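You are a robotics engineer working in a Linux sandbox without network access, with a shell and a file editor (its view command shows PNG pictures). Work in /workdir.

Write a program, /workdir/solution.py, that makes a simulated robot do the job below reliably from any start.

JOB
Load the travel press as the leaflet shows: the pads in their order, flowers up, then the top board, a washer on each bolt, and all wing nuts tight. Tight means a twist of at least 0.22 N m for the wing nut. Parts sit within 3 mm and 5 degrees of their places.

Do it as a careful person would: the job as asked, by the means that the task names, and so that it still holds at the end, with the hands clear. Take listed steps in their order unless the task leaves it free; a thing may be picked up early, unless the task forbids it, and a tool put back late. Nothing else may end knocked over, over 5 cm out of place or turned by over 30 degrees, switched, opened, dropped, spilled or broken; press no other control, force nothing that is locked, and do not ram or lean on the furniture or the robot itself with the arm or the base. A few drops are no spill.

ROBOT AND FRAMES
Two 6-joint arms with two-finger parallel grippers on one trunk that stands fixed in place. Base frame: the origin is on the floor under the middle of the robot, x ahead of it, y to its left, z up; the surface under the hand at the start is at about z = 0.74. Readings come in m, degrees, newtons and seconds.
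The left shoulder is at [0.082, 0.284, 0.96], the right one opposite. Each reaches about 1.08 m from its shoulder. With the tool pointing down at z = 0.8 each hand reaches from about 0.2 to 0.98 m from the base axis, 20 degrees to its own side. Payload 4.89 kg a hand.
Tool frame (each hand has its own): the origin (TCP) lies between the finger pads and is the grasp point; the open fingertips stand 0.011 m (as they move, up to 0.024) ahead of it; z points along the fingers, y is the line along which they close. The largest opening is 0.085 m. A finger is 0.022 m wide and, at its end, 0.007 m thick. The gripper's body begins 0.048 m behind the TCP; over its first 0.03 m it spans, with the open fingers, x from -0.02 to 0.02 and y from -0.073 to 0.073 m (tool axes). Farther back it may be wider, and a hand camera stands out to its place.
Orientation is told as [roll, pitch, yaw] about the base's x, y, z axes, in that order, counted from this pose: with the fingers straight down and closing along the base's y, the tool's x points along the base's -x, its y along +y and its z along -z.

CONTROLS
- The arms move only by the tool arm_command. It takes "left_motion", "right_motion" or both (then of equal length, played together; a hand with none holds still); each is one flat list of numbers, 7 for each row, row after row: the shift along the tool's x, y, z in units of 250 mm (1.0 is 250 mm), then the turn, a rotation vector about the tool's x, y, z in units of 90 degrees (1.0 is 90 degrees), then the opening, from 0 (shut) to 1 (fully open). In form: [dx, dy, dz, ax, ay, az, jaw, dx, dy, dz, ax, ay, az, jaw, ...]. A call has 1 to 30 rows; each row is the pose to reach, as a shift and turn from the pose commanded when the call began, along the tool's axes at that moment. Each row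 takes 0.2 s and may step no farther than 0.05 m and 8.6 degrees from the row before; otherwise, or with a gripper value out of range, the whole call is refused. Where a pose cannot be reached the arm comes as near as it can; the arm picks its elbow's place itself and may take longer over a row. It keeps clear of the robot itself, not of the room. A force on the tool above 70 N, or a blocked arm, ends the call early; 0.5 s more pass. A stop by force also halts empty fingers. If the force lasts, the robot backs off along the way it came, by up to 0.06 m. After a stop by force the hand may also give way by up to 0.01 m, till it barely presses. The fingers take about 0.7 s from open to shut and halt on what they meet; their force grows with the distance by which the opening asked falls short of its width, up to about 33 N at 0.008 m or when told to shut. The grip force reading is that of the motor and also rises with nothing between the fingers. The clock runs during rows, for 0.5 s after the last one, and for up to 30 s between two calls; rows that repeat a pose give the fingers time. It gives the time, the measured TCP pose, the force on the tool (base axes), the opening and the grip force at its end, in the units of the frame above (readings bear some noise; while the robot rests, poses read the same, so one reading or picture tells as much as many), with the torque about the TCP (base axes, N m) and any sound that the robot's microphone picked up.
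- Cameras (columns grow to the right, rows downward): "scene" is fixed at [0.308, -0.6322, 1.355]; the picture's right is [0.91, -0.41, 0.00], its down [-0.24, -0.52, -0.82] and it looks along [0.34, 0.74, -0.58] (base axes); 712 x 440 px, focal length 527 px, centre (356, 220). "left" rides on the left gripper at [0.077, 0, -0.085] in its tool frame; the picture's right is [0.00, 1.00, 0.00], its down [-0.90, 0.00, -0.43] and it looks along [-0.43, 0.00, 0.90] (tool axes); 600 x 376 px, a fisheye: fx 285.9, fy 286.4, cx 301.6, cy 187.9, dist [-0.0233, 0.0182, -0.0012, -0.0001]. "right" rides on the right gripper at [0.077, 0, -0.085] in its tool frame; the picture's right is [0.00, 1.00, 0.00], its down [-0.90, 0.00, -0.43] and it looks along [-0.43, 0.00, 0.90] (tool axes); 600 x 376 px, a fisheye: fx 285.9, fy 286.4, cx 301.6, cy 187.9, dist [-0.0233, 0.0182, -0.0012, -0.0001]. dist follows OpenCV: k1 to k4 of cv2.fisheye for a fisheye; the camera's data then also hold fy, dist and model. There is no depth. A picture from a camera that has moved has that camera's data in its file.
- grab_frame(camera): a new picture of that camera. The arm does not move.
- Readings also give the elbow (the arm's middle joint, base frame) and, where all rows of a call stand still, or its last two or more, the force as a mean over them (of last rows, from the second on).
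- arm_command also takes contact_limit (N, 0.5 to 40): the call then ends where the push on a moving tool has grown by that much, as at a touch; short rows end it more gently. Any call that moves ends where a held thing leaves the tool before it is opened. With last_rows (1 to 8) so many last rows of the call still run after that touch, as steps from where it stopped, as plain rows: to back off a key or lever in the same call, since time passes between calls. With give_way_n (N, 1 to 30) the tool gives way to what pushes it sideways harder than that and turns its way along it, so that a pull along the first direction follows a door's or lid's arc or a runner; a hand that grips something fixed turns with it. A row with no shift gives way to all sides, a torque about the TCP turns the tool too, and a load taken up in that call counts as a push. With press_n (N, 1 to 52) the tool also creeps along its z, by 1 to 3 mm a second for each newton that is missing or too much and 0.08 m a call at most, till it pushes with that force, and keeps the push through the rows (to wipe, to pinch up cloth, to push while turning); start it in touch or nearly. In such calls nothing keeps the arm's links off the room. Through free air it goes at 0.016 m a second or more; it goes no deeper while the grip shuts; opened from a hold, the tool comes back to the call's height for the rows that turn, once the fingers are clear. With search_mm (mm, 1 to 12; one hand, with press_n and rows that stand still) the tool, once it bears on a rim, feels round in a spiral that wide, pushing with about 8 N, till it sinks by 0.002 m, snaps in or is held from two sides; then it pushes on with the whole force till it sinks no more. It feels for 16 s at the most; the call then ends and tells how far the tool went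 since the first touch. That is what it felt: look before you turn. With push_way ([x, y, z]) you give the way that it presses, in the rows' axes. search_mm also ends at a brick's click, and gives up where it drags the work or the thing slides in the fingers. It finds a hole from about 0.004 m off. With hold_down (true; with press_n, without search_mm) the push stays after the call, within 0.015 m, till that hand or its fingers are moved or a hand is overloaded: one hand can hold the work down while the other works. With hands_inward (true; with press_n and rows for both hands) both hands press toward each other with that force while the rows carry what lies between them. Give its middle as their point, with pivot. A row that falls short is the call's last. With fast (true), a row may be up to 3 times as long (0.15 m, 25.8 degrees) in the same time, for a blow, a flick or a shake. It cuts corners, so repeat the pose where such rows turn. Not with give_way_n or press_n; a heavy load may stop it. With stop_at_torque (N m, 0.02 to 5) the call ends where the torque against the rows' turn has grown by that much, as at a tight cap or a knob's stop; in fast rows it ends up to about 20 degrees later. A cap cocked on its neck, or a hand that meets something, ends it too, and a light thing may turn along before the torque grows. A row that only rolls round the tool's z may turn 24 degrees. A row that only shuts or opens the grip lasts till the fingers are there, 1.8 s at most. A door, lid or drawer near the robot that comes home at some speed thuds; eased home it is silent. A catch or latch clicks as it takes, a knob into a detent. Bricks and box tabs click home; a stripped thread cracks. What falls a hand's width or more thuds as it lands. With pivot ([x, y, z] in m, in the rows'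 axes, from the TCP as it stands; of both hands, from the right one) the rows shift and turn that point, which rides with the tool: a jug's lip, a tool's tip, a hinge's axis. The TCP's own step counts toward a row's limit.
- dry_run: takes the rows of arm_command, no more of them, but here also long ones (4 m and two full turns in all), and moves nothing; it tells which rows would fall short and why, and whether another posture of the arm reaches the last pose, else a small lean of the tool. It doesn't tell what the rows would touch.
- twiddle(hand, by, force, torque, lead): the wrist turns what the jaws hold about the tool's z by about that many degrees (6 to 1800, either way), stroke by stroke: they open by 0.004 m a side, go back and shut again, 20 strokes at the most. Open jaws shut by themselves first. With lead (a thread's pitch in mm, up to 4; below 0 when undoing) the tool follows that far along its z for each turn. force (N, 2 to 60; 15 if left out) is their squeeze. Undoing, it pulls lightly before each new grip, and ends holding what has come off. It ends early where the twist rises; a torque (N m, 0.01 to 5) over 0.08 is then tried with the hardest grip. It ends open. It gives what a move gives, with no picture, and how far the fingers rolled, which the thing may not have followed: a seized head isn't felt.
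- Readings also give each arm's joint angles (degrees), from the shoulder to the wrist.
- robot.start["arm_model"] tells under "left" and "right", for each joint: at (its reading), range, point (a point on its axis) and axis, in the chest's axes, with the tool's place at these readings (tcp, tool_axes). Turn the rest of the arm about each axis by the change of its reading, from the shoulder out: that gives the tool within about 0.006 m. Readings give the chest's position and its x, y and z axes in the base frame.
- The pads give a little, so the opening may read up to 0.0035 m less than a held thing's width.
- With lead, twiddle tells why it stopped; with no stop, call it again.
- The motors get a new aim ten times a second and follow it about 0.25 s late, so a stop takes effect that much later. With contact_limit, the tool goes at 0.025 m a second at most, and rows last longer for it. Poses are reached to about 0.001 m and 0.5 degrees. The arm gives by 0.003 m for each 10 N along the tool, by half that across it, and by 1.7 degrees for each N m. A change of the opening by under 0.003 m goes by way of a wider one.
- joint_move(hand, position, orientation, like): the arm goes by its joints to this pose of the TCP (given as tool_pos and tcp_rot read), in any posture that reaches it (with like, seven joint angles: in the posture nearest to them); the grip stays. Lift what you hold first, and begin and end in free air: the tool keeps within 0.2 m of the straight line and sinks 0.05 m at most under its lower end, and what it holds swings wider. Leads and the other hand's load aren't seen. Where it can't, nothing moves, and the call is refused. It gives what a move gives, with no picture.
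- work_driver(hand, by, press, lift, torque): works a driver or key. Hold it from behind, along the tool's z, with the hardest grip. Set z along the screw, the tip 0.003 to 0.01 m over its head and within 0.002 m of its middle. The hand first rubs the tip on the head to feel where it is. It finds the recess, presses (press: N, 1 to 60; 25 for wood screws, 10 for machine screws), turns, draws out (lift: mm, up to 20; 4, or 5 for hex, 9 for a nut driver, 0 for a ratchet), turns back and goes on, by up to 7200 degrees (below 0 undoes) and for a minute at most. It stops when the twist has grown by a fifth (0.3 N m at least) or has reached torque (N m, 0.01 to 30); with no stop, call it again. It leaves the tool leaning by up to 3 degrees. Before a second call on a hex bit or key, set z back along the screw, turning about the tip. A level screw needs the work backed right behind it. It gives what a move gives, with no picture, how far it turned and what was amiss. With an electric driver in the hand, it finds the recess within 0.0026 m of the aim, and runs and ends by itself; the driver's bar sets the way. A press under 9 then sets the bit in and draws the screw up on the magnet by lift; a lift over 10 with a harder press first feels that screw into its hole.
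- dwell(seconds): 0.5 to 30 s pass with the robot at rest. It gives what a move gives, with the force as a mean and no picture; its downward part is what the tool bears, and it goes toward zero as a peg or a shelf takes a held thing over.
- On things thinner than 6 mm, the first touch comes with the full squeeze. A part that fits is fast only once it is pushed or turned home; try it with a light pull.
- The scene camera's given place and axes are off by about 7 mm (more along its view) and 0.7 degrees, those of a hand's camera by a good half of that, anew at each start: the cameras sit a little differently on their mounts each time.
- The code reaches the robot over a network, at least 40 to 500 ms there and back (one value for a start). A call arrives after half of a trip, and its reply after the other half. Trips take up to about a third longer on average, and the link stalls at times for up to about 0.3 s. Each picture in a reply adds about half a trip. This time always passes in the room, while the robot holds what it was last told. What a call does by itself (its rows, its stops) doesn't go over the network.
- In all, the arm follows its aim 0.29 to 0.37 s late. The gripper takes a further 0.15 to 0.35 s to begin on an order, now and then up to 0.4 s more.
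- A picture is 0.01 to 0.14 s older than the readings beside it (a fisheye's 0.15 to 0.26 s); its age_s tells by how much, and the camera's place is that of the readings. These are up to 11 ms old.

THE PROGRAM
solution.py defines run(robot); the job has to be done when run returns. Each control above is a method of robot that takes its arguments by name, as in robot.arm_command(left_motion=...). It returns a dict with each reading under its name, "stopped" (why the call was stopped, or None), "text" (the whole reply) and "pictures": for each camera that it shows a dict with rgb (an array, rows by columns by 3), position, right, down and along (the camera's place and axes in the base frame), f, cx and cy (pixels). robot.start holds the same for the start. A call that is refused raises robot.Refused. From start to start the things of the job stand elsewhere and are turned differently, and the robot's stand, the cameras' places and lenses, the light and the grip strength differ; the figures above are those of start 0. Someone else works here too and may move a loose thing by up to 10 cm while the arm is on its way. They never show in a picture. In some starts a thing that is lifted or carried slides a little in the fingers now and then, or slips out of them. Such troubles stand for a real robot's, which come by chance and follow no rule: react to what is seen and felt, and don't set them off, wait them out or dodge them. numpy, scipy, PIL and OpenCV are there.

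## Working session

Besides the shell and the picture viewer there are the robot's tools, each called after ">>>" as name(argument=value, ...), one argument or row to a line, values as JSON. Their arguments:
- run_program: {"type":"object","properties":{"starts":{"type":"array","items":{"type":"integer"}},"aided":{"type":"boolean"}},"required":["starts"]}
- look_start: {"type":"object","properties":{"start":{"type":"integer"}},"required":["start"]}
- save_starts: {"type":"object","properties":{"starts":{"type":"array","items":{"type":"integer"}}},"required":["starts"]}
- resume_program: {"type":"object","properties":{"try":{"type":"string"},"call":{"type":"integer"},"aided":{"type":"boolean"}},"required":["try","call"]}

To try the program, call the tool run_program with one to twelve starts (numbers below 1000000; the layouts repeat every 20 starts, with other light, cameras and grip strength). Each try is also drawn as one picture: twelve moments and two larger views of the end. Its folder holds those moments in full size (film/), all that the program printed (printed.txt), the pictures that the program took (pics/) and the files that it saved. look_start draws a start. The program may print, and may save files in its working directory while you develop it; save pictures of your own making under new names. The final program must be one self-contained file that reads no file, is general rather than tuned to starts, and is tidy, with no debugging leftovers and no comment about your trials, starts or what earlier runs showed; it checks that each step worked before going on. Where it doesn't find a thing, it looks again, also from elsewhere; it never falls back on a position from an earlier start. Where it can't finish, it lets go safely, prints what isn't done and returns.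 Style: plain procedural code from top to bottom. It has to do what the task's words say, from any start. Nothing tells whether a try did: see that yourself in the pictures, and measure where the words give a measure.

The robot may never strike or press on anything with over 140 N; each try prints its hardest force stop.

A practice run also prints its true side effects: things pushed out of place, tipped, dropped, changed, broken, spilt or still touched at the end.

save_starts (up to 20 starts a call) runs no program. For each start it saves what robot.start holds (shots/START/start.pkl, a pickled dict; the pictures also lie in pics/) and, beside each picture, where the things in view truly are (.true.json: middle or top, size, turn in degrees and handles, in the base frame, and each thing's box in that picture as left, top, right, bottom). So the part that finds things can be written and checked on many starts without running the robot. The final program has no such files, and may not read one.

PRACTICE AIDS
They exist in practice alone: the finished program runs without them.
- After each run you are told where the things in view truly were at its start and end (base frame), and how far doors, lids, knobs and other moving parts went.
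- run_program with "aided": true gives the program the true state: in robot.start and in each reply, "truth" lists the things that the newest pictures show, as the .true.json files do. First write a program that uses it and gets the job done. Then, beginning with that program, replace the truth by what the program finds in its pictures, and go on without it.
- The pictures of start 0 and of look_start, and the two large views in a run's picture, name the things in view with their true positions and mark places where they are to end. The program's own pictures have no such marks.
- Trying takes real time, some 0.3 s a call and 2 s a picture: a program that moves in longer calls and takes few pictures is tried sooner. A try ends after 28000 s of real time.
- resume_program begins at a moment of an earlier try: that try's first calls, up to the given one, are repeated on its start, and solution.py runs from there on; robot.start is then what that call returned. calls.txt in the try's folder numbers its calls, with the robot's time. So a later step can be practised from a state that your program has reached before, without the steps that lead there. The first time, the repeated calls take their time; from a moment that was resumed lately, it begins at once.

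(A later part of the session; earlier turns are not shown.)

```bash
cd /workdir && ls && wc -l src/*.py off.py && cat src/a_head.py src/b_move.py
```

```text
cam0.py
lib0.py
m.py
mont.py
mt.py
off.py
pics
runs
shots
solution.py
src
start0
t1.py
t2.py
t_nut.py
t_pads.py
t_survey.py
tr.py
v
  133 src/a_head.py
  172 src/b_move.py
  137 src/c_cam.py
   29 off.py
  471 total
"""Load the travel press: five pads, the top board, four washers, four tight wing nuts.

Lengths are in metres and angles in degrees. A pose is (position, rotation matrix) in the
base frame; a place is (x, y, yaw) of a thing that lies flat.
"""
import itertools

import cv2
import numpy as np
from scipy.optimize import least_squares, linear_sum_assignment
from scipy.spatial.transform import Rotation

# The kit, and the order of the pads on its leaflet.
PAD_ORDER = ["green", "yellow", "pink", "blue", "white"]
MAT_HALF, MAT_THICK = (0.16, 0.42), 0.009
STAND_HALF, STAND_HEIGHT = 0.036, 0.024
PAD_HALF, PAD_SIDE, PAD_THICK = 0.062, 0.0385, 0.004
BOARD_HALF, BASE_THICK, TOP_THICK = 0.07, 0.015, 0.01
HANDLE_HALF, HANDLE_HEIGHT = (0.008, 0.031), 0.022
BOLT_SPAN, BOLT_RADIUS, BOLT_HEIGHT = 0.054, 0.004, 0.056
WASHER_RADIUS, WASHER_HOLE, WASHER_THICK, STRIP_HEIGHT = 0.012, 0.0042, 0.002, 0.008
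NUT_SPAN, NUT_BOSS, NUT_HEIGHT = 0.039, 0.016, 0.02
PRESS_HEIGHT = BASE_THICK + len(PAD_ORDER) * PAD_THICK + TOP_THICK
CORNERS = [(1, 1), (-1, 1), (1, -1), (-1, -1)]

# The robot.
SIDE = {"left": 1, "right": -1}
OTHER = {"left": "right", "right": "left"}
TABLE_ABOUT = 0.74
OPEN = 0.085
LENS = np.array([0.077, 0.0, -0.085])
DOWN = np.diag([-1.0, 1.0, -1.0])
UP = np.array([0.0, 0.0, 1.0])

rig = {}   # the robot and its newest readings
arms = {}  # for each hand: the commanded pose and opening, and its camera's correction
kit = {}   # where the things were last seen


class Unfinished(Exception):
    """A step could not be done."""


# ---------------------------------------------------------------- geometry

def turned(vector):
    return cv2.Rodrigues(np.radians(np.asarray(vector, float)))[0]


def rx(angle):
    return turned([angle, 0, 0])


def ry(angle):
    return turned([0, angle, 0])


def rz(angle):
    return turned([0, 0, angle])


def turn_of(rot):
    return Rotation.from_matrix(rot).as_rotvec(degrees=True)


def wrap(angle, period=360):
    return (angle + period / 2) % period - period / 2


def length(vectors):
    return np.linalg.norm(vectors, axis=-1)


def unit(vectors):
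    return vectors / (length(vectors)[..., None] + 1e-12)


def bearing(vector):
    return np.degrees(np.arctan2(vector[1], vector[0]))


def flat(place, height=0.0):
    """The pose of a place, at a height over the mat."""
    return np.array([place[0], place[1], kit["level"] + height]), rz(place[2])


def outer(pose, points):
    return pose[0] + np.asarray(points, float) @ pose[1].T


def inner(pose, points):
    return (np.asarray(points, float) - pose[0]) @ pose[1]


def polygon(corners, step=0.004):
    """Points along an anticlockwise outline, and its direction at each."""
    corners = np.array([[x, y, 0.0] for x, y in corners])
    points, ways = [], []
    for a, b in zip(corners, np.roll(corners, -1, axis=0)):
        count = max(2, int(length(b - a) / step))
        points += [a + (b - a) * (i + 1) / (count + 1) for i in range(count)]
        ways += [unit(b - a)] * count
    return np.array(points), np.array(ways)


def oblong(x, y, step=0.004):
    return polygon([(x, -y), (x, y), (-x, y), (-x, -y)], step)


def circle(radius, count=36):
    angles = np.arange(count) * 2 * np.pi / count
    spokes = np.stack([np.cos(angles), np.sin(angles), 0 * angles], axis=1)
    return radius * spokes, np.cross(UP, spokes)


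def pad_outline():
    a, b = PAD_HALF, PAD_SIDE
    return polygon([(a, -b), (a, b), (b, a), (-b, a), (-a, b), (-a, -b), (-b, -a), (b, -a)], 0.003)


def placed(pose, outline):
    return outer(pose, outline[0]), outline[1] @ pose[1].T


def joined(outlines):
    return tuple(np.concatenate(part) for part in zip(*outlines))


PAD_EDGE = pad_outline()
BOARD_EDGE = oblong(BOARD_HALF, BOARD_HALF, 0.0025)
WASHER_EDGE = circle(WASHER_RADIUS)


# ---------------------------------------------------------------- the arms

def measured(hand):
    rot = Rotation.from_euler("xyz", rig[hand + "_tcp_rot"], degrees=True).as_matrix()
    return np.array(rig[hand + "_tool_pos"], float), rot @ DOWN


def opening(hand):
    return rig[hand + "_opening"]


def tip(jaw):
    """How far the fingertips stand ahead of the TCP."""
    return float(np.interp(jaw, [0, 0.024, 0.04, 0.06, OPEN], [0.024, 0.024, 0.0227, 0.019, 0.011]))


def gripper_pieces(jaw):
    """Points on the fingers, their links, the palm and the camera, in the tool frame."""
    def piece(a, b, count):
        across = np.linspace(0, 1, 5)
        rings = np.linspace(a, b, count)
        return np.array([[x * (2 * u - 1), y0 + (y1 - y0) * v, z] for x, y0, y1, z in rings
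                         for u in across for v in across if u in (0, 1) or v in (0, 1)])

    y, z = jaw / 2, tip(jaw)
    finger = [piece([0.011, y, y + 0.007, z], [0.011, y, y + 0.007, z - 0.007], 2),
              piece([0.011, y, y + 0.013, z - 0.007], [0.011, y, y + 0.013, z - 0.038], 7),
              piece([0.02, y + 0.002, y + 0.031, z - 0.04], [0.02, 0.005, 0.064 + 0.12 * jaw, z - 0.09], 9)]
    pieces = finger + [points * [1, -1, 1] for points in finger]
    pieces.append(np.concatenate([circle(0.04, 20)[0] - UP * back for back in np.linspace(0.078, 0.2, 8)]))
    pieces.append(piece([0.02, -0.018, 0.018, 0.01], [0.02, -0.018, 0.018, -0.035], 4) + LENS + [0.006, 0, 0])
    return pieces


def posture(hand, pose):
    """The arm at a tool pose: its wrist's middle, the forearm's end, its heading, and if it gets there."""
    shoulder = np.array([0.06, 0.42 * SIDE[hand], 0.0]) + rig["chest position"]
    wrist = pose[0] - 0.242 * pose[1][:, 2]
    span = wrist - shoulder
    heading = bearing(span) + SIDE[hand] * np.degrees(np.arcsin(0.134 / max(length(span[:2]), 0.14)))
    across = rz(heading)[:, 1]
    link = np.cross(pose[1][:, 2], across)
    forearm = wrist - 0.1 * unit(link) + 0.127 * SIDE[hand] * across
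    possible = (0.22 < length(forearm - shoulder) < 0.811 and length(link) > 0.3
                and pose[1][:, 0] @ unit(link) < np.cos(np.radians(12)))
    return wrist, forearm, heading, possible


def arm_points(hand, pose):
    """Middles of balls of about 0.06 m radius that cover the hand, the wrist and the forearm's end."""
    wrist, forearm, _, _ = posture(hand, pose)
    return np.concatenate([np.linspace(outer(pose, [0, 0, -0.03]), wrist, 5),
                           np.linspace(wrist, forearm, 4), [outer(pose, LENS * [0.7, 1, 1])]])


def reachable(hand, pose):
    return posture(hand, pose)[3]


def hands_apart(hand, pose, other_pose=None):
    others = arm_points(OTHER[hand], other_pose or arms[OTHER[hand]]["pose"])
    return length(arm_points(hand, pose)[:, None] - others).min()


def call(control, **arguments):
    reply = getattr(rig["robot"], control)(**arguments)
    rig.update({key: value for key, value in reply.items() if key.startswith(("left_", "right_"))})
    return reply


def numbers_of(start, rows):
    return [float(value) for position, rot, jaw in rows
            for value in (*inner(start, position) / 0.25, *turn_of(start[1].T @ rot) / 90, jaw / OPEN)]


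def rows_along(hand, way, step=0.045, turn=8.3):
    """Rows through the (position, rotation, opening) points of a way; None keeps a value."""
    rows = [(*arms[hand]["pose"], arms[hand]["jaw"])]
    for point in way:
        last = rows[-1]
        position, rot, jaw = (old if new is None else new for old, new in zip(last, point))
        swing = turn_of(last[1].T @ rot)
        count = int(max(1, np.ceil(length(position - last[0]) / step), np.ceil(length(swing) / turn)))
        rows += [(last[0] + (position - last[0]) * share, last[1] @ turned(swing * share), jaw)
                 for share in np.arange(1, count + 1) / count]
    return rows[1:]


def play(hand, rows, **options):
    """Run rows. Gives why they stopped early (or None), and keeps track of the commanded pose."""
    arm = arms[hand]
    for first in range(0, len(rows), 30):
        part, start = rows[first:first + 30], arm["pose"]
        reply = call("arm_command", **{hand + "_motion": numbers_of(start, part)}, **options)
        stopped, (position, rot) = reply["stopped"], measured(hand)
        arm["pose"], arm["jaw"] = part[-1][:2], part[-1][2]
        if stopped and "row's line" in reply["text"]:
            way, axis = unit(part[-1][0] - start[0]), unit(turn_of(start[1].T @ part[0][1]))
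            arm["pose"] = (start[0] + way * (way @ (position - start[0])),
                           start[1] @ turned(axis * (axis @ turn_of(start[1].T @ rot))))
            arm["doubt"] = arm["doubt"] + way ** 2
        elif stopped or "press_n" in options or length(position - arm["pose"][0]) > 0.008:
            arm["pose"], arm["doubt"] = (position, rot), np.ones(3)
        elif length(np.array(rig[hand + "_force"])) < 2.5 and length(part[-1][0] - start[0]) > 0.002:
            share = arm["doubt"] / (arm["doubt"] + 2)
            arm["pose"] = arm["pose"][0] + share * (position - arm["pose"][0]), arm["pose"][1]
            arm["doubt"] = arm["doubt"] * (1 - share)
        if stopped:
            return stopped
    return None


def move(hand, position=None, rot=None, jaw=None, step=0.045, turn=8.3, **options):
    return play(hand, rows_along(hand, [(position, rot, jaw)], step, turn), **options)


def shift(hand, by, **options):
    return move(hand, arms[hand]["pose"][0] + by, **options)


def grip(hand, jaw):
    move(hand, jaw=jaw)
    return opening(hand)


def lean_and_yaw(hand, pose):
    """A tool's rotation as a lean from straight down after a yaw that the last joint can give."""
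    axis = np.cross(-UP, pose[1][:, 2])
    lean = unit(axis) * np.degrees(np.arctan2(length(axis), -pose[1][2, 2]))
    heading = posture(hand, pose)[2]
    return np.array([*lean, heading + wrap(bearing(-(turned(-lean) @ pose[1])[:, 0]) - heading)])


def way_to(hand, pose, jaw=None, height=0.135):
    """A way to a pose: up to a height over the mat, across, and down with a slow end."""
    start = arms[hand]["pose"]
    ends = [np.array([*position[:2], max(position[2], kit["level"] + height)]) for position in (start[0], pose[0])]
    first, last = lean_and_yaw(hand, start), lean_and_yaw(hand, pose)
    count = int(max(length(ends[1] - ends[0]) / 0.044, length(last - first) / 8)) + 1
    way = [(ends[0], None, None)]
    for share in np.arange(1, count + 1) / count:
        angles = first + (last - first) * share
        position, rot = ends[0] + (ends[1] - ends[0]) * share, turned(angles[:3]) @ rz(angles[3]) @ DOWN
        ahead = rz(posture(hand, (position, rot))[2])[:, 0]
        tries = (position - ahead * back for back in (0, 0.015, 0.03, -0.02, 0.05, -0.04, 0.08))
        way.append((next((spot for spot in tries if reachable(hand, (spot, rot))), position), rot, jaw))
    return way + [(pose[0] + UP * 0.004, None, None), (pose[0] + UP * 0.001, None, None), (*pose, None)]


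def allowed(hand, way):
    """Whether the robot itself finds every point of a way in reach."""
    rows = rows_along(hand, way, step=0.3, turn=45)
    rows = [rows[int(i)] for i in np.linspace(0, len(rows) - 1, min(len(rows), 30))]
    try:
        return "short" not in call("dry_run", **{hand + "_motion": numbers_of(arms[hand]["pose"], rows)})["text"]
    except rig["robot"].Refused:
        return False


def travel(hand, pose, jaw=None, height=0.135, step=0.045):
    return play(hand, rows_along(hand, way_to(hand, pose, jaw, height), step))


def rest_pose(hand):
    return np.array([0.48, 0.5 * SIDE[hand], kit["level"] + 0.25]), DOWN


def park(hand):
    if length(arms[hand]["pose"][0] - rest_pose(hand)[0]) > 0.02:
        travel(hand, rest_pose(hand), OPEN)
```

```bash
cd /workdir && cat src/c_cam.py off.py t1.py
```

```text
# ---------------------------------------------------------------- pictures

def make_view(picture, hand=None):
    """A picture with its camera's data and a mask of what the own fingers leave free."""
    view = dict(picture, hand=hand, image=np.asarray(picture["rgb"], np.float32))
    view["given"] = (np.array(picture["position"], float),
                     np.array([picture["right"], picture["down"], picture["along"]], float).T)
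    view["pose"] = view["given"]
    view["free"] = np.ones(view["image"].shape[:2], np.float32)
    if hand:
        correct(view, arms[hand]["lens"])
        rows, columns = np.indices(view["free"].shape)
        view["free"][np.hypot(columns - view["cx"], rows - view["cy"]) > 1.02 * view["f"]] = 0
        for each in SIDE:
            for piece in gripper_pieces(opening(each))[:6 if each == hand else None]:
                points = outer(measured(each), piece)
                if inner(view["pose"], points)[:, 2].min() > 0:
                    cv2.fillConvexPoly(view["free"], cv2.convexHull(project(view, points).astype(np.int32)), 0)
    return view


def correct(view, lens):
    view["pose"] = outer(view["given"], lens[:3]), view["given"][1] @ turned(lens[3:6])


def project(view, points):
    local = inner(view["pose"], points)
    focal = np.array([view["f"], view.get("fy", view["f"])])
    if view.get("model") == "fisheye":
        off = length(local[..., :2]) + 1e-12
        angle = np.arctan2(off, local[..., 2])
        scale = angle * np.polyval([*view["dist"][::-1], 1], angle ** 2) / off
    else:
        scale = 1 / np.maximum(local[..., 2], 1e-3)
    return local[..., :2] * scale[..., None] * focal + [view["cx"], view["cy"]]


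def sample(image, pixels):
    pixels = np.asarray(pixels, np.float32)
    values = cv2.remap(image, pixels.reshape(len(pixels), -1, 2), None, cv2.INTER_LINEAR)
    return values.reshape(pixels.shape[:-1] + image.shape[2:])


def plan(view, pose, half, step, image=None):
    """The picture laid flat on a plane: values, what is seen, and each cell's point."""
    xs, ys = (np.arange(-round(h / step), round(h / step) + 1) * step for h in half)
    points = outer(pose, np.stack([*np.meshgrid(xs, ys), np.zeros((len(ys), len(xs)))], axis=-1))
    pixels = project(view, points)
    return sample(view["image"] if image is None else image, pixels), sample(view["free"], pixels) > 0.99, points


def brightness(image):
    return image @ np.float32([0.6, 0.25, 0.15])


def greenness(image):
    return (image[..., 1] - image[..., 0]) / (image[..., 1] + image[..., 0] + 10)


def woodiness(image):
    return (image[..., 0] - image[..., 2]) / (image[..., 0] + image[..., 2] + 10)


def is_mat(image):
    return (greenness(image) > 0.06) & (image[..., 1] > 1.03 * image[..., 2]) & (image[..., 1] > 20)


def find_edges(view, image, outline, reach):
    """The strongest step across an outline within reach pixels; in a grey image, a step down outward."""
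    points, ways = outline
    pixels = project(view, points)
    along = unit(project(view, points + 0.0005 * ways) - pixels)
    normals = np.stack([-along[:, 1], along[:, 0]], axis=1)
    shifts = np.arange(-reach - 1.5, reach + 1.6, 0.5)
    lines = pixels[:, None] + shifts[:, None] * normals[:, None]
    profile = sum(sample(image, lines + k * along[:, None]) for k in (-0.8, 0, 0.8)) / 3
    steps = profile[:, :-4] - profile[:, 4:]
    steps = length(steps) if steps.ndim == 3 else steps
    shifts = shifts[2:-2]
    best = 1 + np.argmax((steps * (1 - 0.3 * (shifts / reach) ** 2))[:, 1:-1], axis=1)
    before, peak, after = (steps[np.arange(len(best)), best + k] for k in (-1, 0, 1))
    shift = shifts[best] + np.clip(0.25 * (after - before) / np.maximum(2 * peak - before - after, 1e-6), -0.5, 0.5)
    seen = sample(view["free"], lines).min(axis=1) > 0.99
    clear = seen & (peak > 8) & (peak >= before) & (peak >= after)
    return pixels + shift[:, None] * normals, normals, clear, seen


def fit(views, images, model, guess, doubt, reaches=(6, 3, 2)):
    """Adjust numbers till the outline model(numbers, view) lies on edges in the images.

    Gives the numbers and the share of the visible outline that lies on an edge.
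    """
    guess, doubt = np.array(guess, float), np.array(doubt, float)
    change = np.zeros(len(guess))
    for reach in reaches:
        found = [find_edges(view, image, model(guess + change * doubt, view), reach)
                 for view, image in zip(views, images)]
        pixels, normals, clear, seen = joined(found)

        def gaps(change):
            drawn = [project(view, model(guess + change * doubt, view)[0]) for view in views]
            return np.concatenate([((np.concatenate(drawn) - pixels) * normals).sum(axis=1)[clear], 0.3 * change])

        change = least_squares(gaps, change, loss="soft_l1", f_scale=0.3, max_nfev=15).x
        change = least_squares(gaps, change, loss="cauchy", f_scale=0.25 * reach, max_nfev=15).x
    good = (np.abs(gaps(change)[:clear.sum()]) < 1.0).sum()
    return guess + change * doubt, good / max(seen.sum(), 0.4 * len(seen))


def match_outline(view, image, pose, half, outline, yaws, step=0.002, count=1, apart=0.06):
    """The places on a plane where an outline best encloses a bright patch, as (score, place)."""
    values, seen, points = plan(view, pose, half, step, image)
    slope = np.stack([cv2.Sobel(values, -1, 1, 0, ksize=5), cv2.Sobel(values, -1, 0, 1, ksize=5)], axis=-1) / 48
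    slope *= (cv2.erode(seen.astype(np.uint8), np.ones((5, 5))) / (length(slope) + 15))[..., None]
    size = int(length(outline[0]).max() / step) + 2
    scores = []
    for yaw in yaws:
        spots, ways = placed((np.zeros(3), rz(yaw)), outline)
        kernel = np.zeros((2 * size + 1, 2 * size + 1, 2), np.float32)
        cells = np.round(spots / step).astype(int) + size
        np.add.at(kernel, (cells[:, 1], cells[:, 0]), np.cross(UP, ways)[:, :2] / len(spots))
        scores.append(sum(cv2.filter2D(slope[..., k], -1, kernel[..., k], borderType=cv2.BORDER_CONSTANT)
                          for k in (0, 1)))
    which = np.argmax(scores, axis=0)
    return [(score, np.array([*points[cell][:2], bearing(pose[1][:, 0]) + yaws[which[cell]]]))
            for score, cell in peaks(np.max(scores, axis=0), count, apart / step)]


def peaks(scores, count, apart):
    scores, found = scores.astype(np.float32), []
    for _ in range(count):
        cell = np.unravel_index(np.argmax(scores), scores.shape)
        found.append((float(scores[cell]), cell))
        cv2.circle(scores, (int(cell[1]), int(cell[0])), int(apart), -1e9, -1)
    return found


# offline harness
import glob,pickle,time,sys
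src=''.join(open(f).read() for f in sorted(glob.glob('/workdir/src/[a-y]_*.py')))
exec(compile(src,'sol','exec'))
np.set_printoptions(precision=2,suppress=True,linewidth=200)
kit['level']=.749
for h in SIDE: arms[h]=dict(lens=np.zeros(6),doubt=np.zeros(3),jaw=OPEN)
def files(run,tag): return sorted(glob.glob(f'/workdir/runs/{run}/s*_{tag}.pkl'))
def V(f):
    d=pickle.load(open(f,'rb')); rig.update(d['r'])
    if 'kit' in d: kit.update(d['kit']); arms.update(d['arms'])
    else:
        for h in SIDE: arms[h]['pose']=measured(h)
    v=make_view(d['pic'],d['cam'] if d['cam']!='scene' else None); v['truth']=d['truth']; v['file']=f; v['tool']=measured(d['cam']) if d['cam']!='scene' else None; return v
def TP(v,name): return [np.array([*t['centre'][:2],t['yaw']+90]) for t in v['truth'] if name in t['name']]
def mm(e,per=90): return np.array([e[0]*1000,e[1]*1000,wrap(e[2],per)])
def draw(v,outlines,centre=None,half=100,out=400,image=None):
    P=[project(v,o[0]) for o in outlines]
    c=P[0].mean(0) if centre is None else project(v,centre); s=out/2/half
    im=cv2.warpAffine(np.clip(v['image'] if image is None else image,0,255).astype(np.uint8),np.array([[s,0,out/2-s*c[0]],[0,s,out/2-s*c[1]]]),(out,out),flags=cv2.INTER_CUBIC)
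    if im.ndim==2: im=cv2.cvtColor(im,cv2.COLOR_GRAY2RGB)
    for p,col in zip(P,[(255,0,0),(0,255,255),(255,255,0),(255,0,255)]*9):
        for q in p: cv2.circle(im,tuple(np.round((q-c)*s+out/2).astype(int).tolist()),1,col,-1)
    return im
def sheet(ims,cols,name='v/a.png',labels=None):
    ims=[np.ascontiguousarray(i) for i in ims]
    for i,l in zip(ims,labels or []): cv2.putText(i,str(l),(2,11),0,.38,(255,255,0),1)
    while len(ims)%cols: ims.append(ims[0]*0)
    cv2.imwrite(name,np.vstack([np.hstack(ims[i:i+cols]) for i in range(0,len(ims),cols)])[...,::-1])
from off import *
for run in ['007_start%d'%s for s in (0,9,12,18)]:
  for h in SIDE:
    arms[h]['lens']=np.zeros(6)
    vs=[V(f) for f in files(run,h+'_cal')+files(run,h+'_survey')]
    names=['base','press top','blue','green']
    T=[TP(vs[0],k)[0] for k in names]
    spec=[(BOARD_EDGE,0,BASE_THICK-.001),(BOARD_EDGE,0,TOP_THICK-.001),(PAD_EDGE,.028,.028),(PAD_EDGE,.028,.028)]
    for v in vs:
        v['keep']=[]
        for t,(e,lo,hi) in zip(T,spec):
            p,w=placed(flat(t,hi),e); v['keep'].append(((v['pose'][0]-p)*np.cross(w,UP)).sum(1)<0)
    def model(n,v):
        correct(v,n[:6]); O=[]
        for i,(e,lo,hi) in enumerate(spec):
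            k=v['keep'][i]; p,w=placed(flat(n[7+3*i:10+3*i],hi),(e[0][k],e[1][k])); O.append((p+np.cross(w,UP)*n[6]*length(p-v['pose'][0])[:,None]/.2,w))
        return joined(O)
    I=[brightness(v['image']) for v in vs]
    n,q=fit(vs,I,model,[0]*7+[*np.ravel(T)],[.005,.005,.005,.5,.5,.5,.001]+[.01,.01,3]*4,(10,6,3,2))
    print(run,h,n[:3]*1000,n[3:6],n[6:7]*1000,round(q,2),*[mm(n[7+3*i:10+3*i]-T[i]) for i in range(3)])
    o=[]
    for v,im in zip(vs,I):
        m,_=fit([v],[im],lambda k,v:model(np.r_[n[:3],k,n[6:]],v),n[3:6],[.5]*3,(2,)); o.append(m-n[3:6])
    print('    ',*o, 'cam-vs-tool sd',np.std([turn_of(v['tool'][1].T@v['given'][1]) for v in vs],0),np.std([inner(v['tool'],v['given'][0]) for v in vs],0)*1000)
```

View /workdir/start0/pics/000_scene.png

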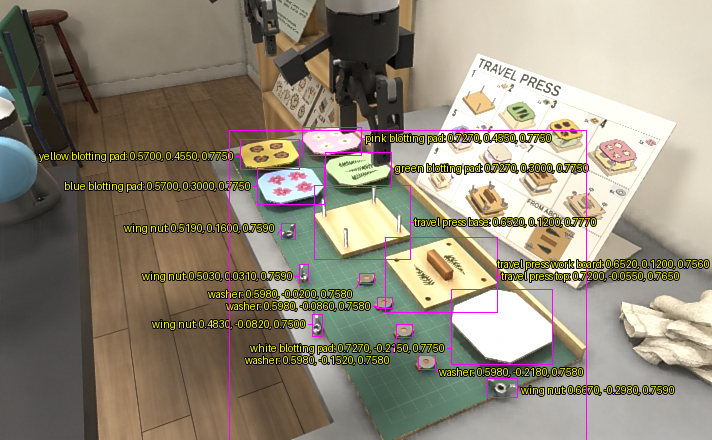

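```bash
cd /workdir && cat t_survey.py
```

```text
import numpy as np, cv2, pickle, time
from scipy.spatial.transform import Rotation as Rot
DOWN=np.diag([-1.,1,-1])
S={}
def rz(a): return Rot.from_euler('z',a,degrees=True).as_matrix()
def ry(a): return Rot.from_euler('y',a,degrees=True).as_matrix()
def rx(a): return Rot.from_euler('x',a,degrees=True).as_matrix()
def note(r):
    S['r']={**S.get('r',{}),**r}; return r
def pose(h):
    r=S['r']
    return np.array(r[h+'_tool_pos']), Rot.from_euler('xyz',r[h+'_tcp_rot'],degrees=True).as_matrix()@DOWN
def init(robot):
    S['robot']=robot; note(robot.start); S['jaw']={h:min(robot.start[h+'_opening'],.085) for h in('left','right')}; S['n']=0
def moves(goals,step=.045,turn=8,hold=0,**kw):
    n=1;D={}
    for h,(p,R,j) in goals.items():
        p0,R0=pose(h)
        d=R0.T@(np.array(p)-p0) if p is not None else np.zeros(3)
        v=Rot.from_matrix(R0.T@R).as_rotvec(degrees=True) if R is not None else np.zeros(3)
        if j is not None: S['jaw'][h]=j
        D[h]=d,v
        n=max(n,int(np.ceil(np.linalg.norm(d)/step)),int(np.ceil(np.linalg.norm(v)/turn)))
    n=min(n,30-hold)
    a={}
    for h,(d,v) in D.items():
        a[h+'_motion']=[float(x) for i in list(range(1,n+1))+[n]*hold for x in [*(d*i/n/.25),*(v*i/n/90),S['jaw'][h]/.085]]
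    r=note(S['robot'].arm_command(**a,**kw))
    if r['stopped']: print('STOP',r['stopped'])
    return r
def move(h,p=None,R=None,j=None,**kw): return moves({h:(p,R,j)},**kw)
def snap(c,tag=''):
    r=S['robot'].grab_frame(camera=c); p=r['pictures'][c]
    S['n']+=1
    pickle.dump(dict(pic=p,cam=c,r={k:v for k,v in S['r'].items() if k!='pictures'},truth=r.get('truth')),open(f"s{S['n']:03d}_{c}{tag}.pkl",'wb'))
    return r
def show(h,t=''):
    r=S['r'];print(t,r['time_s'],h,r[h+'_tool_pos'],r[h+'_tcp_rot'],'F',r[h+'_force'],'T',r[h+'_ft_torque'],'o',r[h+'_opening'],r[h+'_gripper_force'])
def follow(h,way,step=.04,turn=8,hold=1,**kw):
    p0,R0=pose(h); p,R,j=p0,R0,S['jaw'][h]; rows=[]
    for q,Q,k in way:
        q=p if q is None else np.array(q,float); Q=R if Q is None else Q; k=j if k is None else k
        v=Rot.from_matrix(R.T@Q).as_rotvec()
        n=int(max(1,np.ceil(np.linalg.norm(q-p)/step),np.ceil(np.degrees(np.linalg.norm(v))/turn)))
        rows+=[(p+(q-p)*i/n,R@Rot.from_rotvec(v*i/n).as_matrix(),k) for i in range(1,n+1)]
        p,R,j=q,Q,k
    rows+=[rows[-1]]*hold
    S['jaw'][h]=j
    for i in range(0,len(rows),30):
        m=[float(x) for q,Q,k in rows[i:i+30] for x in [*(R0.T@(q-p0)/.25),*(Rot.from_matrix(R0.T@Q).as_rotvec(degrees=True)/90),k/.085]]
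        r=note(S['robot'].arm_command(**{h+'_motion':m},**kw))
        extra(r)
        if r['stopped']: break
        p0,R0,_=rows[i:i+30][-1]
    return r
def extra(r):
    for l in r['text'].split('\n'):
        if not l.startswith(('time_s','left_','right_','chest','left joints allow','right joints allow')): print('  >>',l)
def go(h,p=None,R=None,j=None,**kw): return follow(h,[(p,R,j)],**kw)
def tip(o): return float(np.interp(o,[0,.024,.04,.06,.085],[.0242,.024,.0227,.019,.011]))
def tru(name):
    return [t for t in S['r']['truth'] if name in t['name']]
def pt(name): print('     ',name,[(t['centre'],t['yaw'],t['tilt']) for t in tru(name)])
UP=np.array([0,0,1.])
def watch(h,tgt,dist,yaw,lean=0):
    R=rz(yaw)@ry(lean)@DOWN
    cam=np.array(tgt)-R@np.array([-.43,0,.903])*dist
    go(h,cam-R@np.array([.077,0,-.085]),R,.085)
def edgepose(edge,yaw,side,th,o,s0):
    # side=+1: tool points to +y. edge = lower edge of pad touching lower finger s0 behind tip
    R=rz(yaw)@rx(side*(90-th))@DOWN
    up=R[:,1]*side
    return edge+up*o/2-R[:,2]*(tip(o)-s0),R,o
LOG=open('log.txt','w')
def print(*a):
    LOG.write(' '.join(str(x) for x in a)+'\n'); LOG.flush()
K={}
_note=note
def note(r):
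    _note(r)
    ch=[]
    for t in r.get('truth',[]):
        if 'yaw' not in t: continue
        key=(t['name'],tuple(t['centre']),t['yaw'],t['tilt'])
        if key not in K:
            K[key]=1; ch.append(f"{t['name'][:6] if 'press' not in t['name'] else t['name'][13:]}{t['centre']},{t['yaw']:.0f},{t['tilt']}")
        S.setdefault('T',{})[t['name']]=t
    if 'time_s' in r:
        h=S.get('h','right')
        print(r['time_s'],S.get('st'),h[0],r[h+'_tool_pos'],r[h+'_tcp_rot'],r[h+'_force'],r[h+'_opening'],r[h+'_gripper_force'],'|',' '.join(ch))
    elif ch: print('   pic |',' '.join(ch))
    return r
_follow=follow
def follow(h,*a,**k):
    S['h']=h; return _follow(h,*a,**k)
def over(h,c,height,yaw,tag,lean=0):
    R=rz(yaw)@ry(lean)@DOWN
    q=np.array([c[0],c[1],c[2]+height])-R@np.array([.077,0,-.085]); p,_=pose(h)
    z=max(q[2],.86)
    follow(h,[([p[0],p[1],max(p[2],.86)],None,.085),([q[0],q[1],z],R,.085),(q,R,.085)],step=.048,turn=8.4,hold=2); note(snap(h,tag))
def park(h): 
    p,_=pose(h); follow(h,[([p[0],p[1],max(p[2],.92)],None,None),([.5,.5 if h=='left' else -.45,1.0],DOWN,.085)],step=.048,turn=8.4,hold=0)
def pad(h,name,side,off,n,turn=0):
    w='left' if h=='right' else 'right'; S['st']=name
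    park(w)
    name+=' blotting pad'
    t=S['T'][name]; over(h,np.array(t['centre'])+[-.04,0,0],.22,50*side,'_pad',-20 if turn else 0)
    t=S['T'][name]; c=np.array(t['centre']); yaw=t['yaw']+90+turn
    a=rz(yaw)@[0,side,0]; ex=rz(yaw)@[1,0,0]
    e=c-a*.062+ex*off-UP*.002
    s0=.016
    p,R,o=edgepose(e-UP*.002-a*.018,yaw,side,45,.03,s0)
    follow(h,[(p+UP*.08,R,o),(p+UP*.03,R,o),(p+UP*.01,R,o),(p,R,o)]); note(snap(h,'_pre')); go(h,p+a*.018,step=.006,hold=0)
    piv=e+a*.097; way=[]
    for u in np.linspace(0,1,7):
        al=20*u; th=45-23*u; d=np.radians(th-al)
        o=s0*np.tan(d)+.004/np.cos(d)
        ee=piv+.097*(-a*np.cos(np.radians(al))+UP*np.sin(np.radians(al)))
        way.append(edgepose(ee,yaw,side,th,o,s0))
    follow(h,way+[(None,None,0)],hold=0)
    p,R=pose(h); go(h,p+UP*.06,step=.015,hold=0)
    t=S['T']['travel press base']; b=t['centre']; yaw=t['yaw']+90+turn
    a=rz(yaw)@[0,side,0]; ex=rz(yaw)@[1,0,0]; z=.764+.004*n
    far=np.array([b[0],b[1],z])+a*.062+ex*off
    def at(al,th,o,d=0): return edgepose(far+d+.124*(-a*np.cos(np.radians(al))+UP*np.sin(np.radians(al))),yaw,side,th,o,s0)
    p,R,o=at(25,25,.004,-a*.005)
    go(h,p+UP*.055,R,step=.03)
    over(w,np.array(b)+[0,.03*side,0],.25,-60*side,'_held')
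    go(h,p+UP*.002,R,step=.008,hold=0); go(h,p+UP*.001+a*.004,hold=0)
    way=[]
    for u in np.linspace(0,1,7):
        al=25-18*u; th=25+20*u; d=np.radians(th-al)
        way.append(at(al,th,.008+s0*np.tan(d)+.004/np.cos(d)))
    follow(h,way)
    p,R=pose(h); go(h,p-a*.02,step=.004,hold=0)
    go(h,p-a*.06+UP*.1,hold=0); note(snap(w,'_laid'))
def run(robot):
    init(robot); note(robot.start)
    t=S['T']['travel press work board']; b=np.array(t['centre']); b[2]=.749; Y=t['yaw']+90; B=rz(Y)
    S['st']='cal'
    for h,w in (('left','right'),('right','left')):
        park(w)
        over(h,b+B@[-.08,.22 if h=='left' else -.22,0],.36,Y,'_survey',15)
        for y,l,ht,o in ((-70,0,.2,-.04),(0,20,.17,0),(0,-5,.28,-.05),(70,0,.2,-.04)): over(h,b+rz(y)@[o,0,0.015],ht,y,'_cal',l)
    pad('right','green',1,.01,0);pad('left','yellow',-1,0,1);pad('left','pink',-1,0,2);pad('right','blue',1,-.004,3);pad('right','white',1,0,4,-90 if Y>20 else 0)
    h='right';S['st']='top'; park('left')
    over(h,np.array(S['T']['travel press top']['centre'])+B@[0,-.04,0],.2,Y+90,'_top')
    t=S['T']['travel press top']; c=np.array(t['centre']); c[2]=.7857; R=rz(t['yaw']+180)@DOWN
    follow(h,[(c+UP*.05,R,.04),(c,R,.04)],step=.025,hold=2); go(h,j=0); go(h,c+UP*.075,step=.02)
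    t=S['T']['travel press base']; c=np.array(t['centre']); c[2]=.7857; R=rz(t['yaw']+180)@DOWN
    go(h,c+UP*.063,R,hold=2); note(snap(h,'_topheld'))
    go(h,c+UP*.033,step=.002,contact_limit=4)
    if pose(h)[0][2]>.83: go(h,hold=3,press_n=6,search_mm=4)
    go(h,j=.04); go(h,c+UP*.09)
    def bolt(i):
        t=S['T']['travel press base']; c=np.array(t['centre']); c[2]=.805
        return c+rz(t['yaw']+90)@[[.054,.054,0],[-.054,.054,0],[.054,-.054,0],[-.054,-.054,0]][i]
    over(h,b+B@[-.04,0,.045],.2,Y,'_topon')
    for i in range(4):
        S['st']='washer%d'%i
        over(h,bolt(i),.13,Y+(60 if i==0 else 0)*-1,'_bolt')
        c=b+B@[-.054,-.14-.066*i,.01]; over(h,c-B@[.04,0,0],.16,Y,'_washer')
        c=np.array(min(tru('washer'),key=lambda t:np.linalg.norm(t['centre']-c))['centre']); c[2]=.78
        follow(h,[(c+UP*.04,B@DOWN,.036),(c,None,None)],step=.02,hold=2); go(h,j=0); go(h,c+UP*.07,step=.02)
        q=bolt(i); follow(h,[(q+UP*.045,None,0),(q+UP*.027,None,0)],hold=2); note(snap(h,'_wheld'))
        go(h,q+UP*.013,step=.0015,contact_limit=3)
        if pose(h)[0][2]>.825: go(h,hold=3,press_n=4,search_mm=3)
        go(h,j=.036); go(h,q+UP*.06,hold=0)
    over(h,b+B@[-.04,0,.045],.2,Y,'_washon')
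    N=[]
    S['st']='search'
    for y in (0,-.2,-.4):
        over(h,b+B@[-.1,y,0],.3,Y,'_search',8)
        N+=[np.array(t['centre']) for t in tru('wing') if all(np.linalg.norm(n-t['centre'])>.005 for n in N)]
    for i,c in enumerate(N[:4]):
        S['st']='nut%d'%i
        over(h,c,.17,0,'_nuttop')
        t=min(tru('wing'),key=lambda t:np.linalg.norm(t['centre']-c)); c=np.array(t['centre']); y=(t['yaw']+180)%180-90
        go(h,c+UP*.07,rz(y)@DOWN,.06,hold=2); note(snap(h,'_nutpre'))
        if t['tilt']>10:
            over(h,c+[0,.06,0],.15,-70,'_nutside');continue
        t=min(tru('wing'),key=lambda t:np.linalg.norm(t['centre']-c)); c=np.array(t['centre']); y=(t['yaw']+180)%180-90
        go(h,c+UP*.05,rz(y)@DOWN,.048); go(h,c+UP*.021,step=.005,contact_limit=8,hold=2); go(h,j=0); go(h,[c[0],c[1],.86],step=.025)
        q=bolt(i); follow(h,[(q+UP*.055,DOWN,0),(q+UP*.035,None,0)],hold=2); note(snap(h,'_nheld'))
        go(h,q+UP*.027,step=.001,contact_limit=3); go(h,None,rz(-120)@DOWN,turn=20)
        go(h,j=.05); go(h,q+UP*.07,hold=0)
    over(h,b+B@[-.04,0,.045],.2,Y,'_nutson')
```

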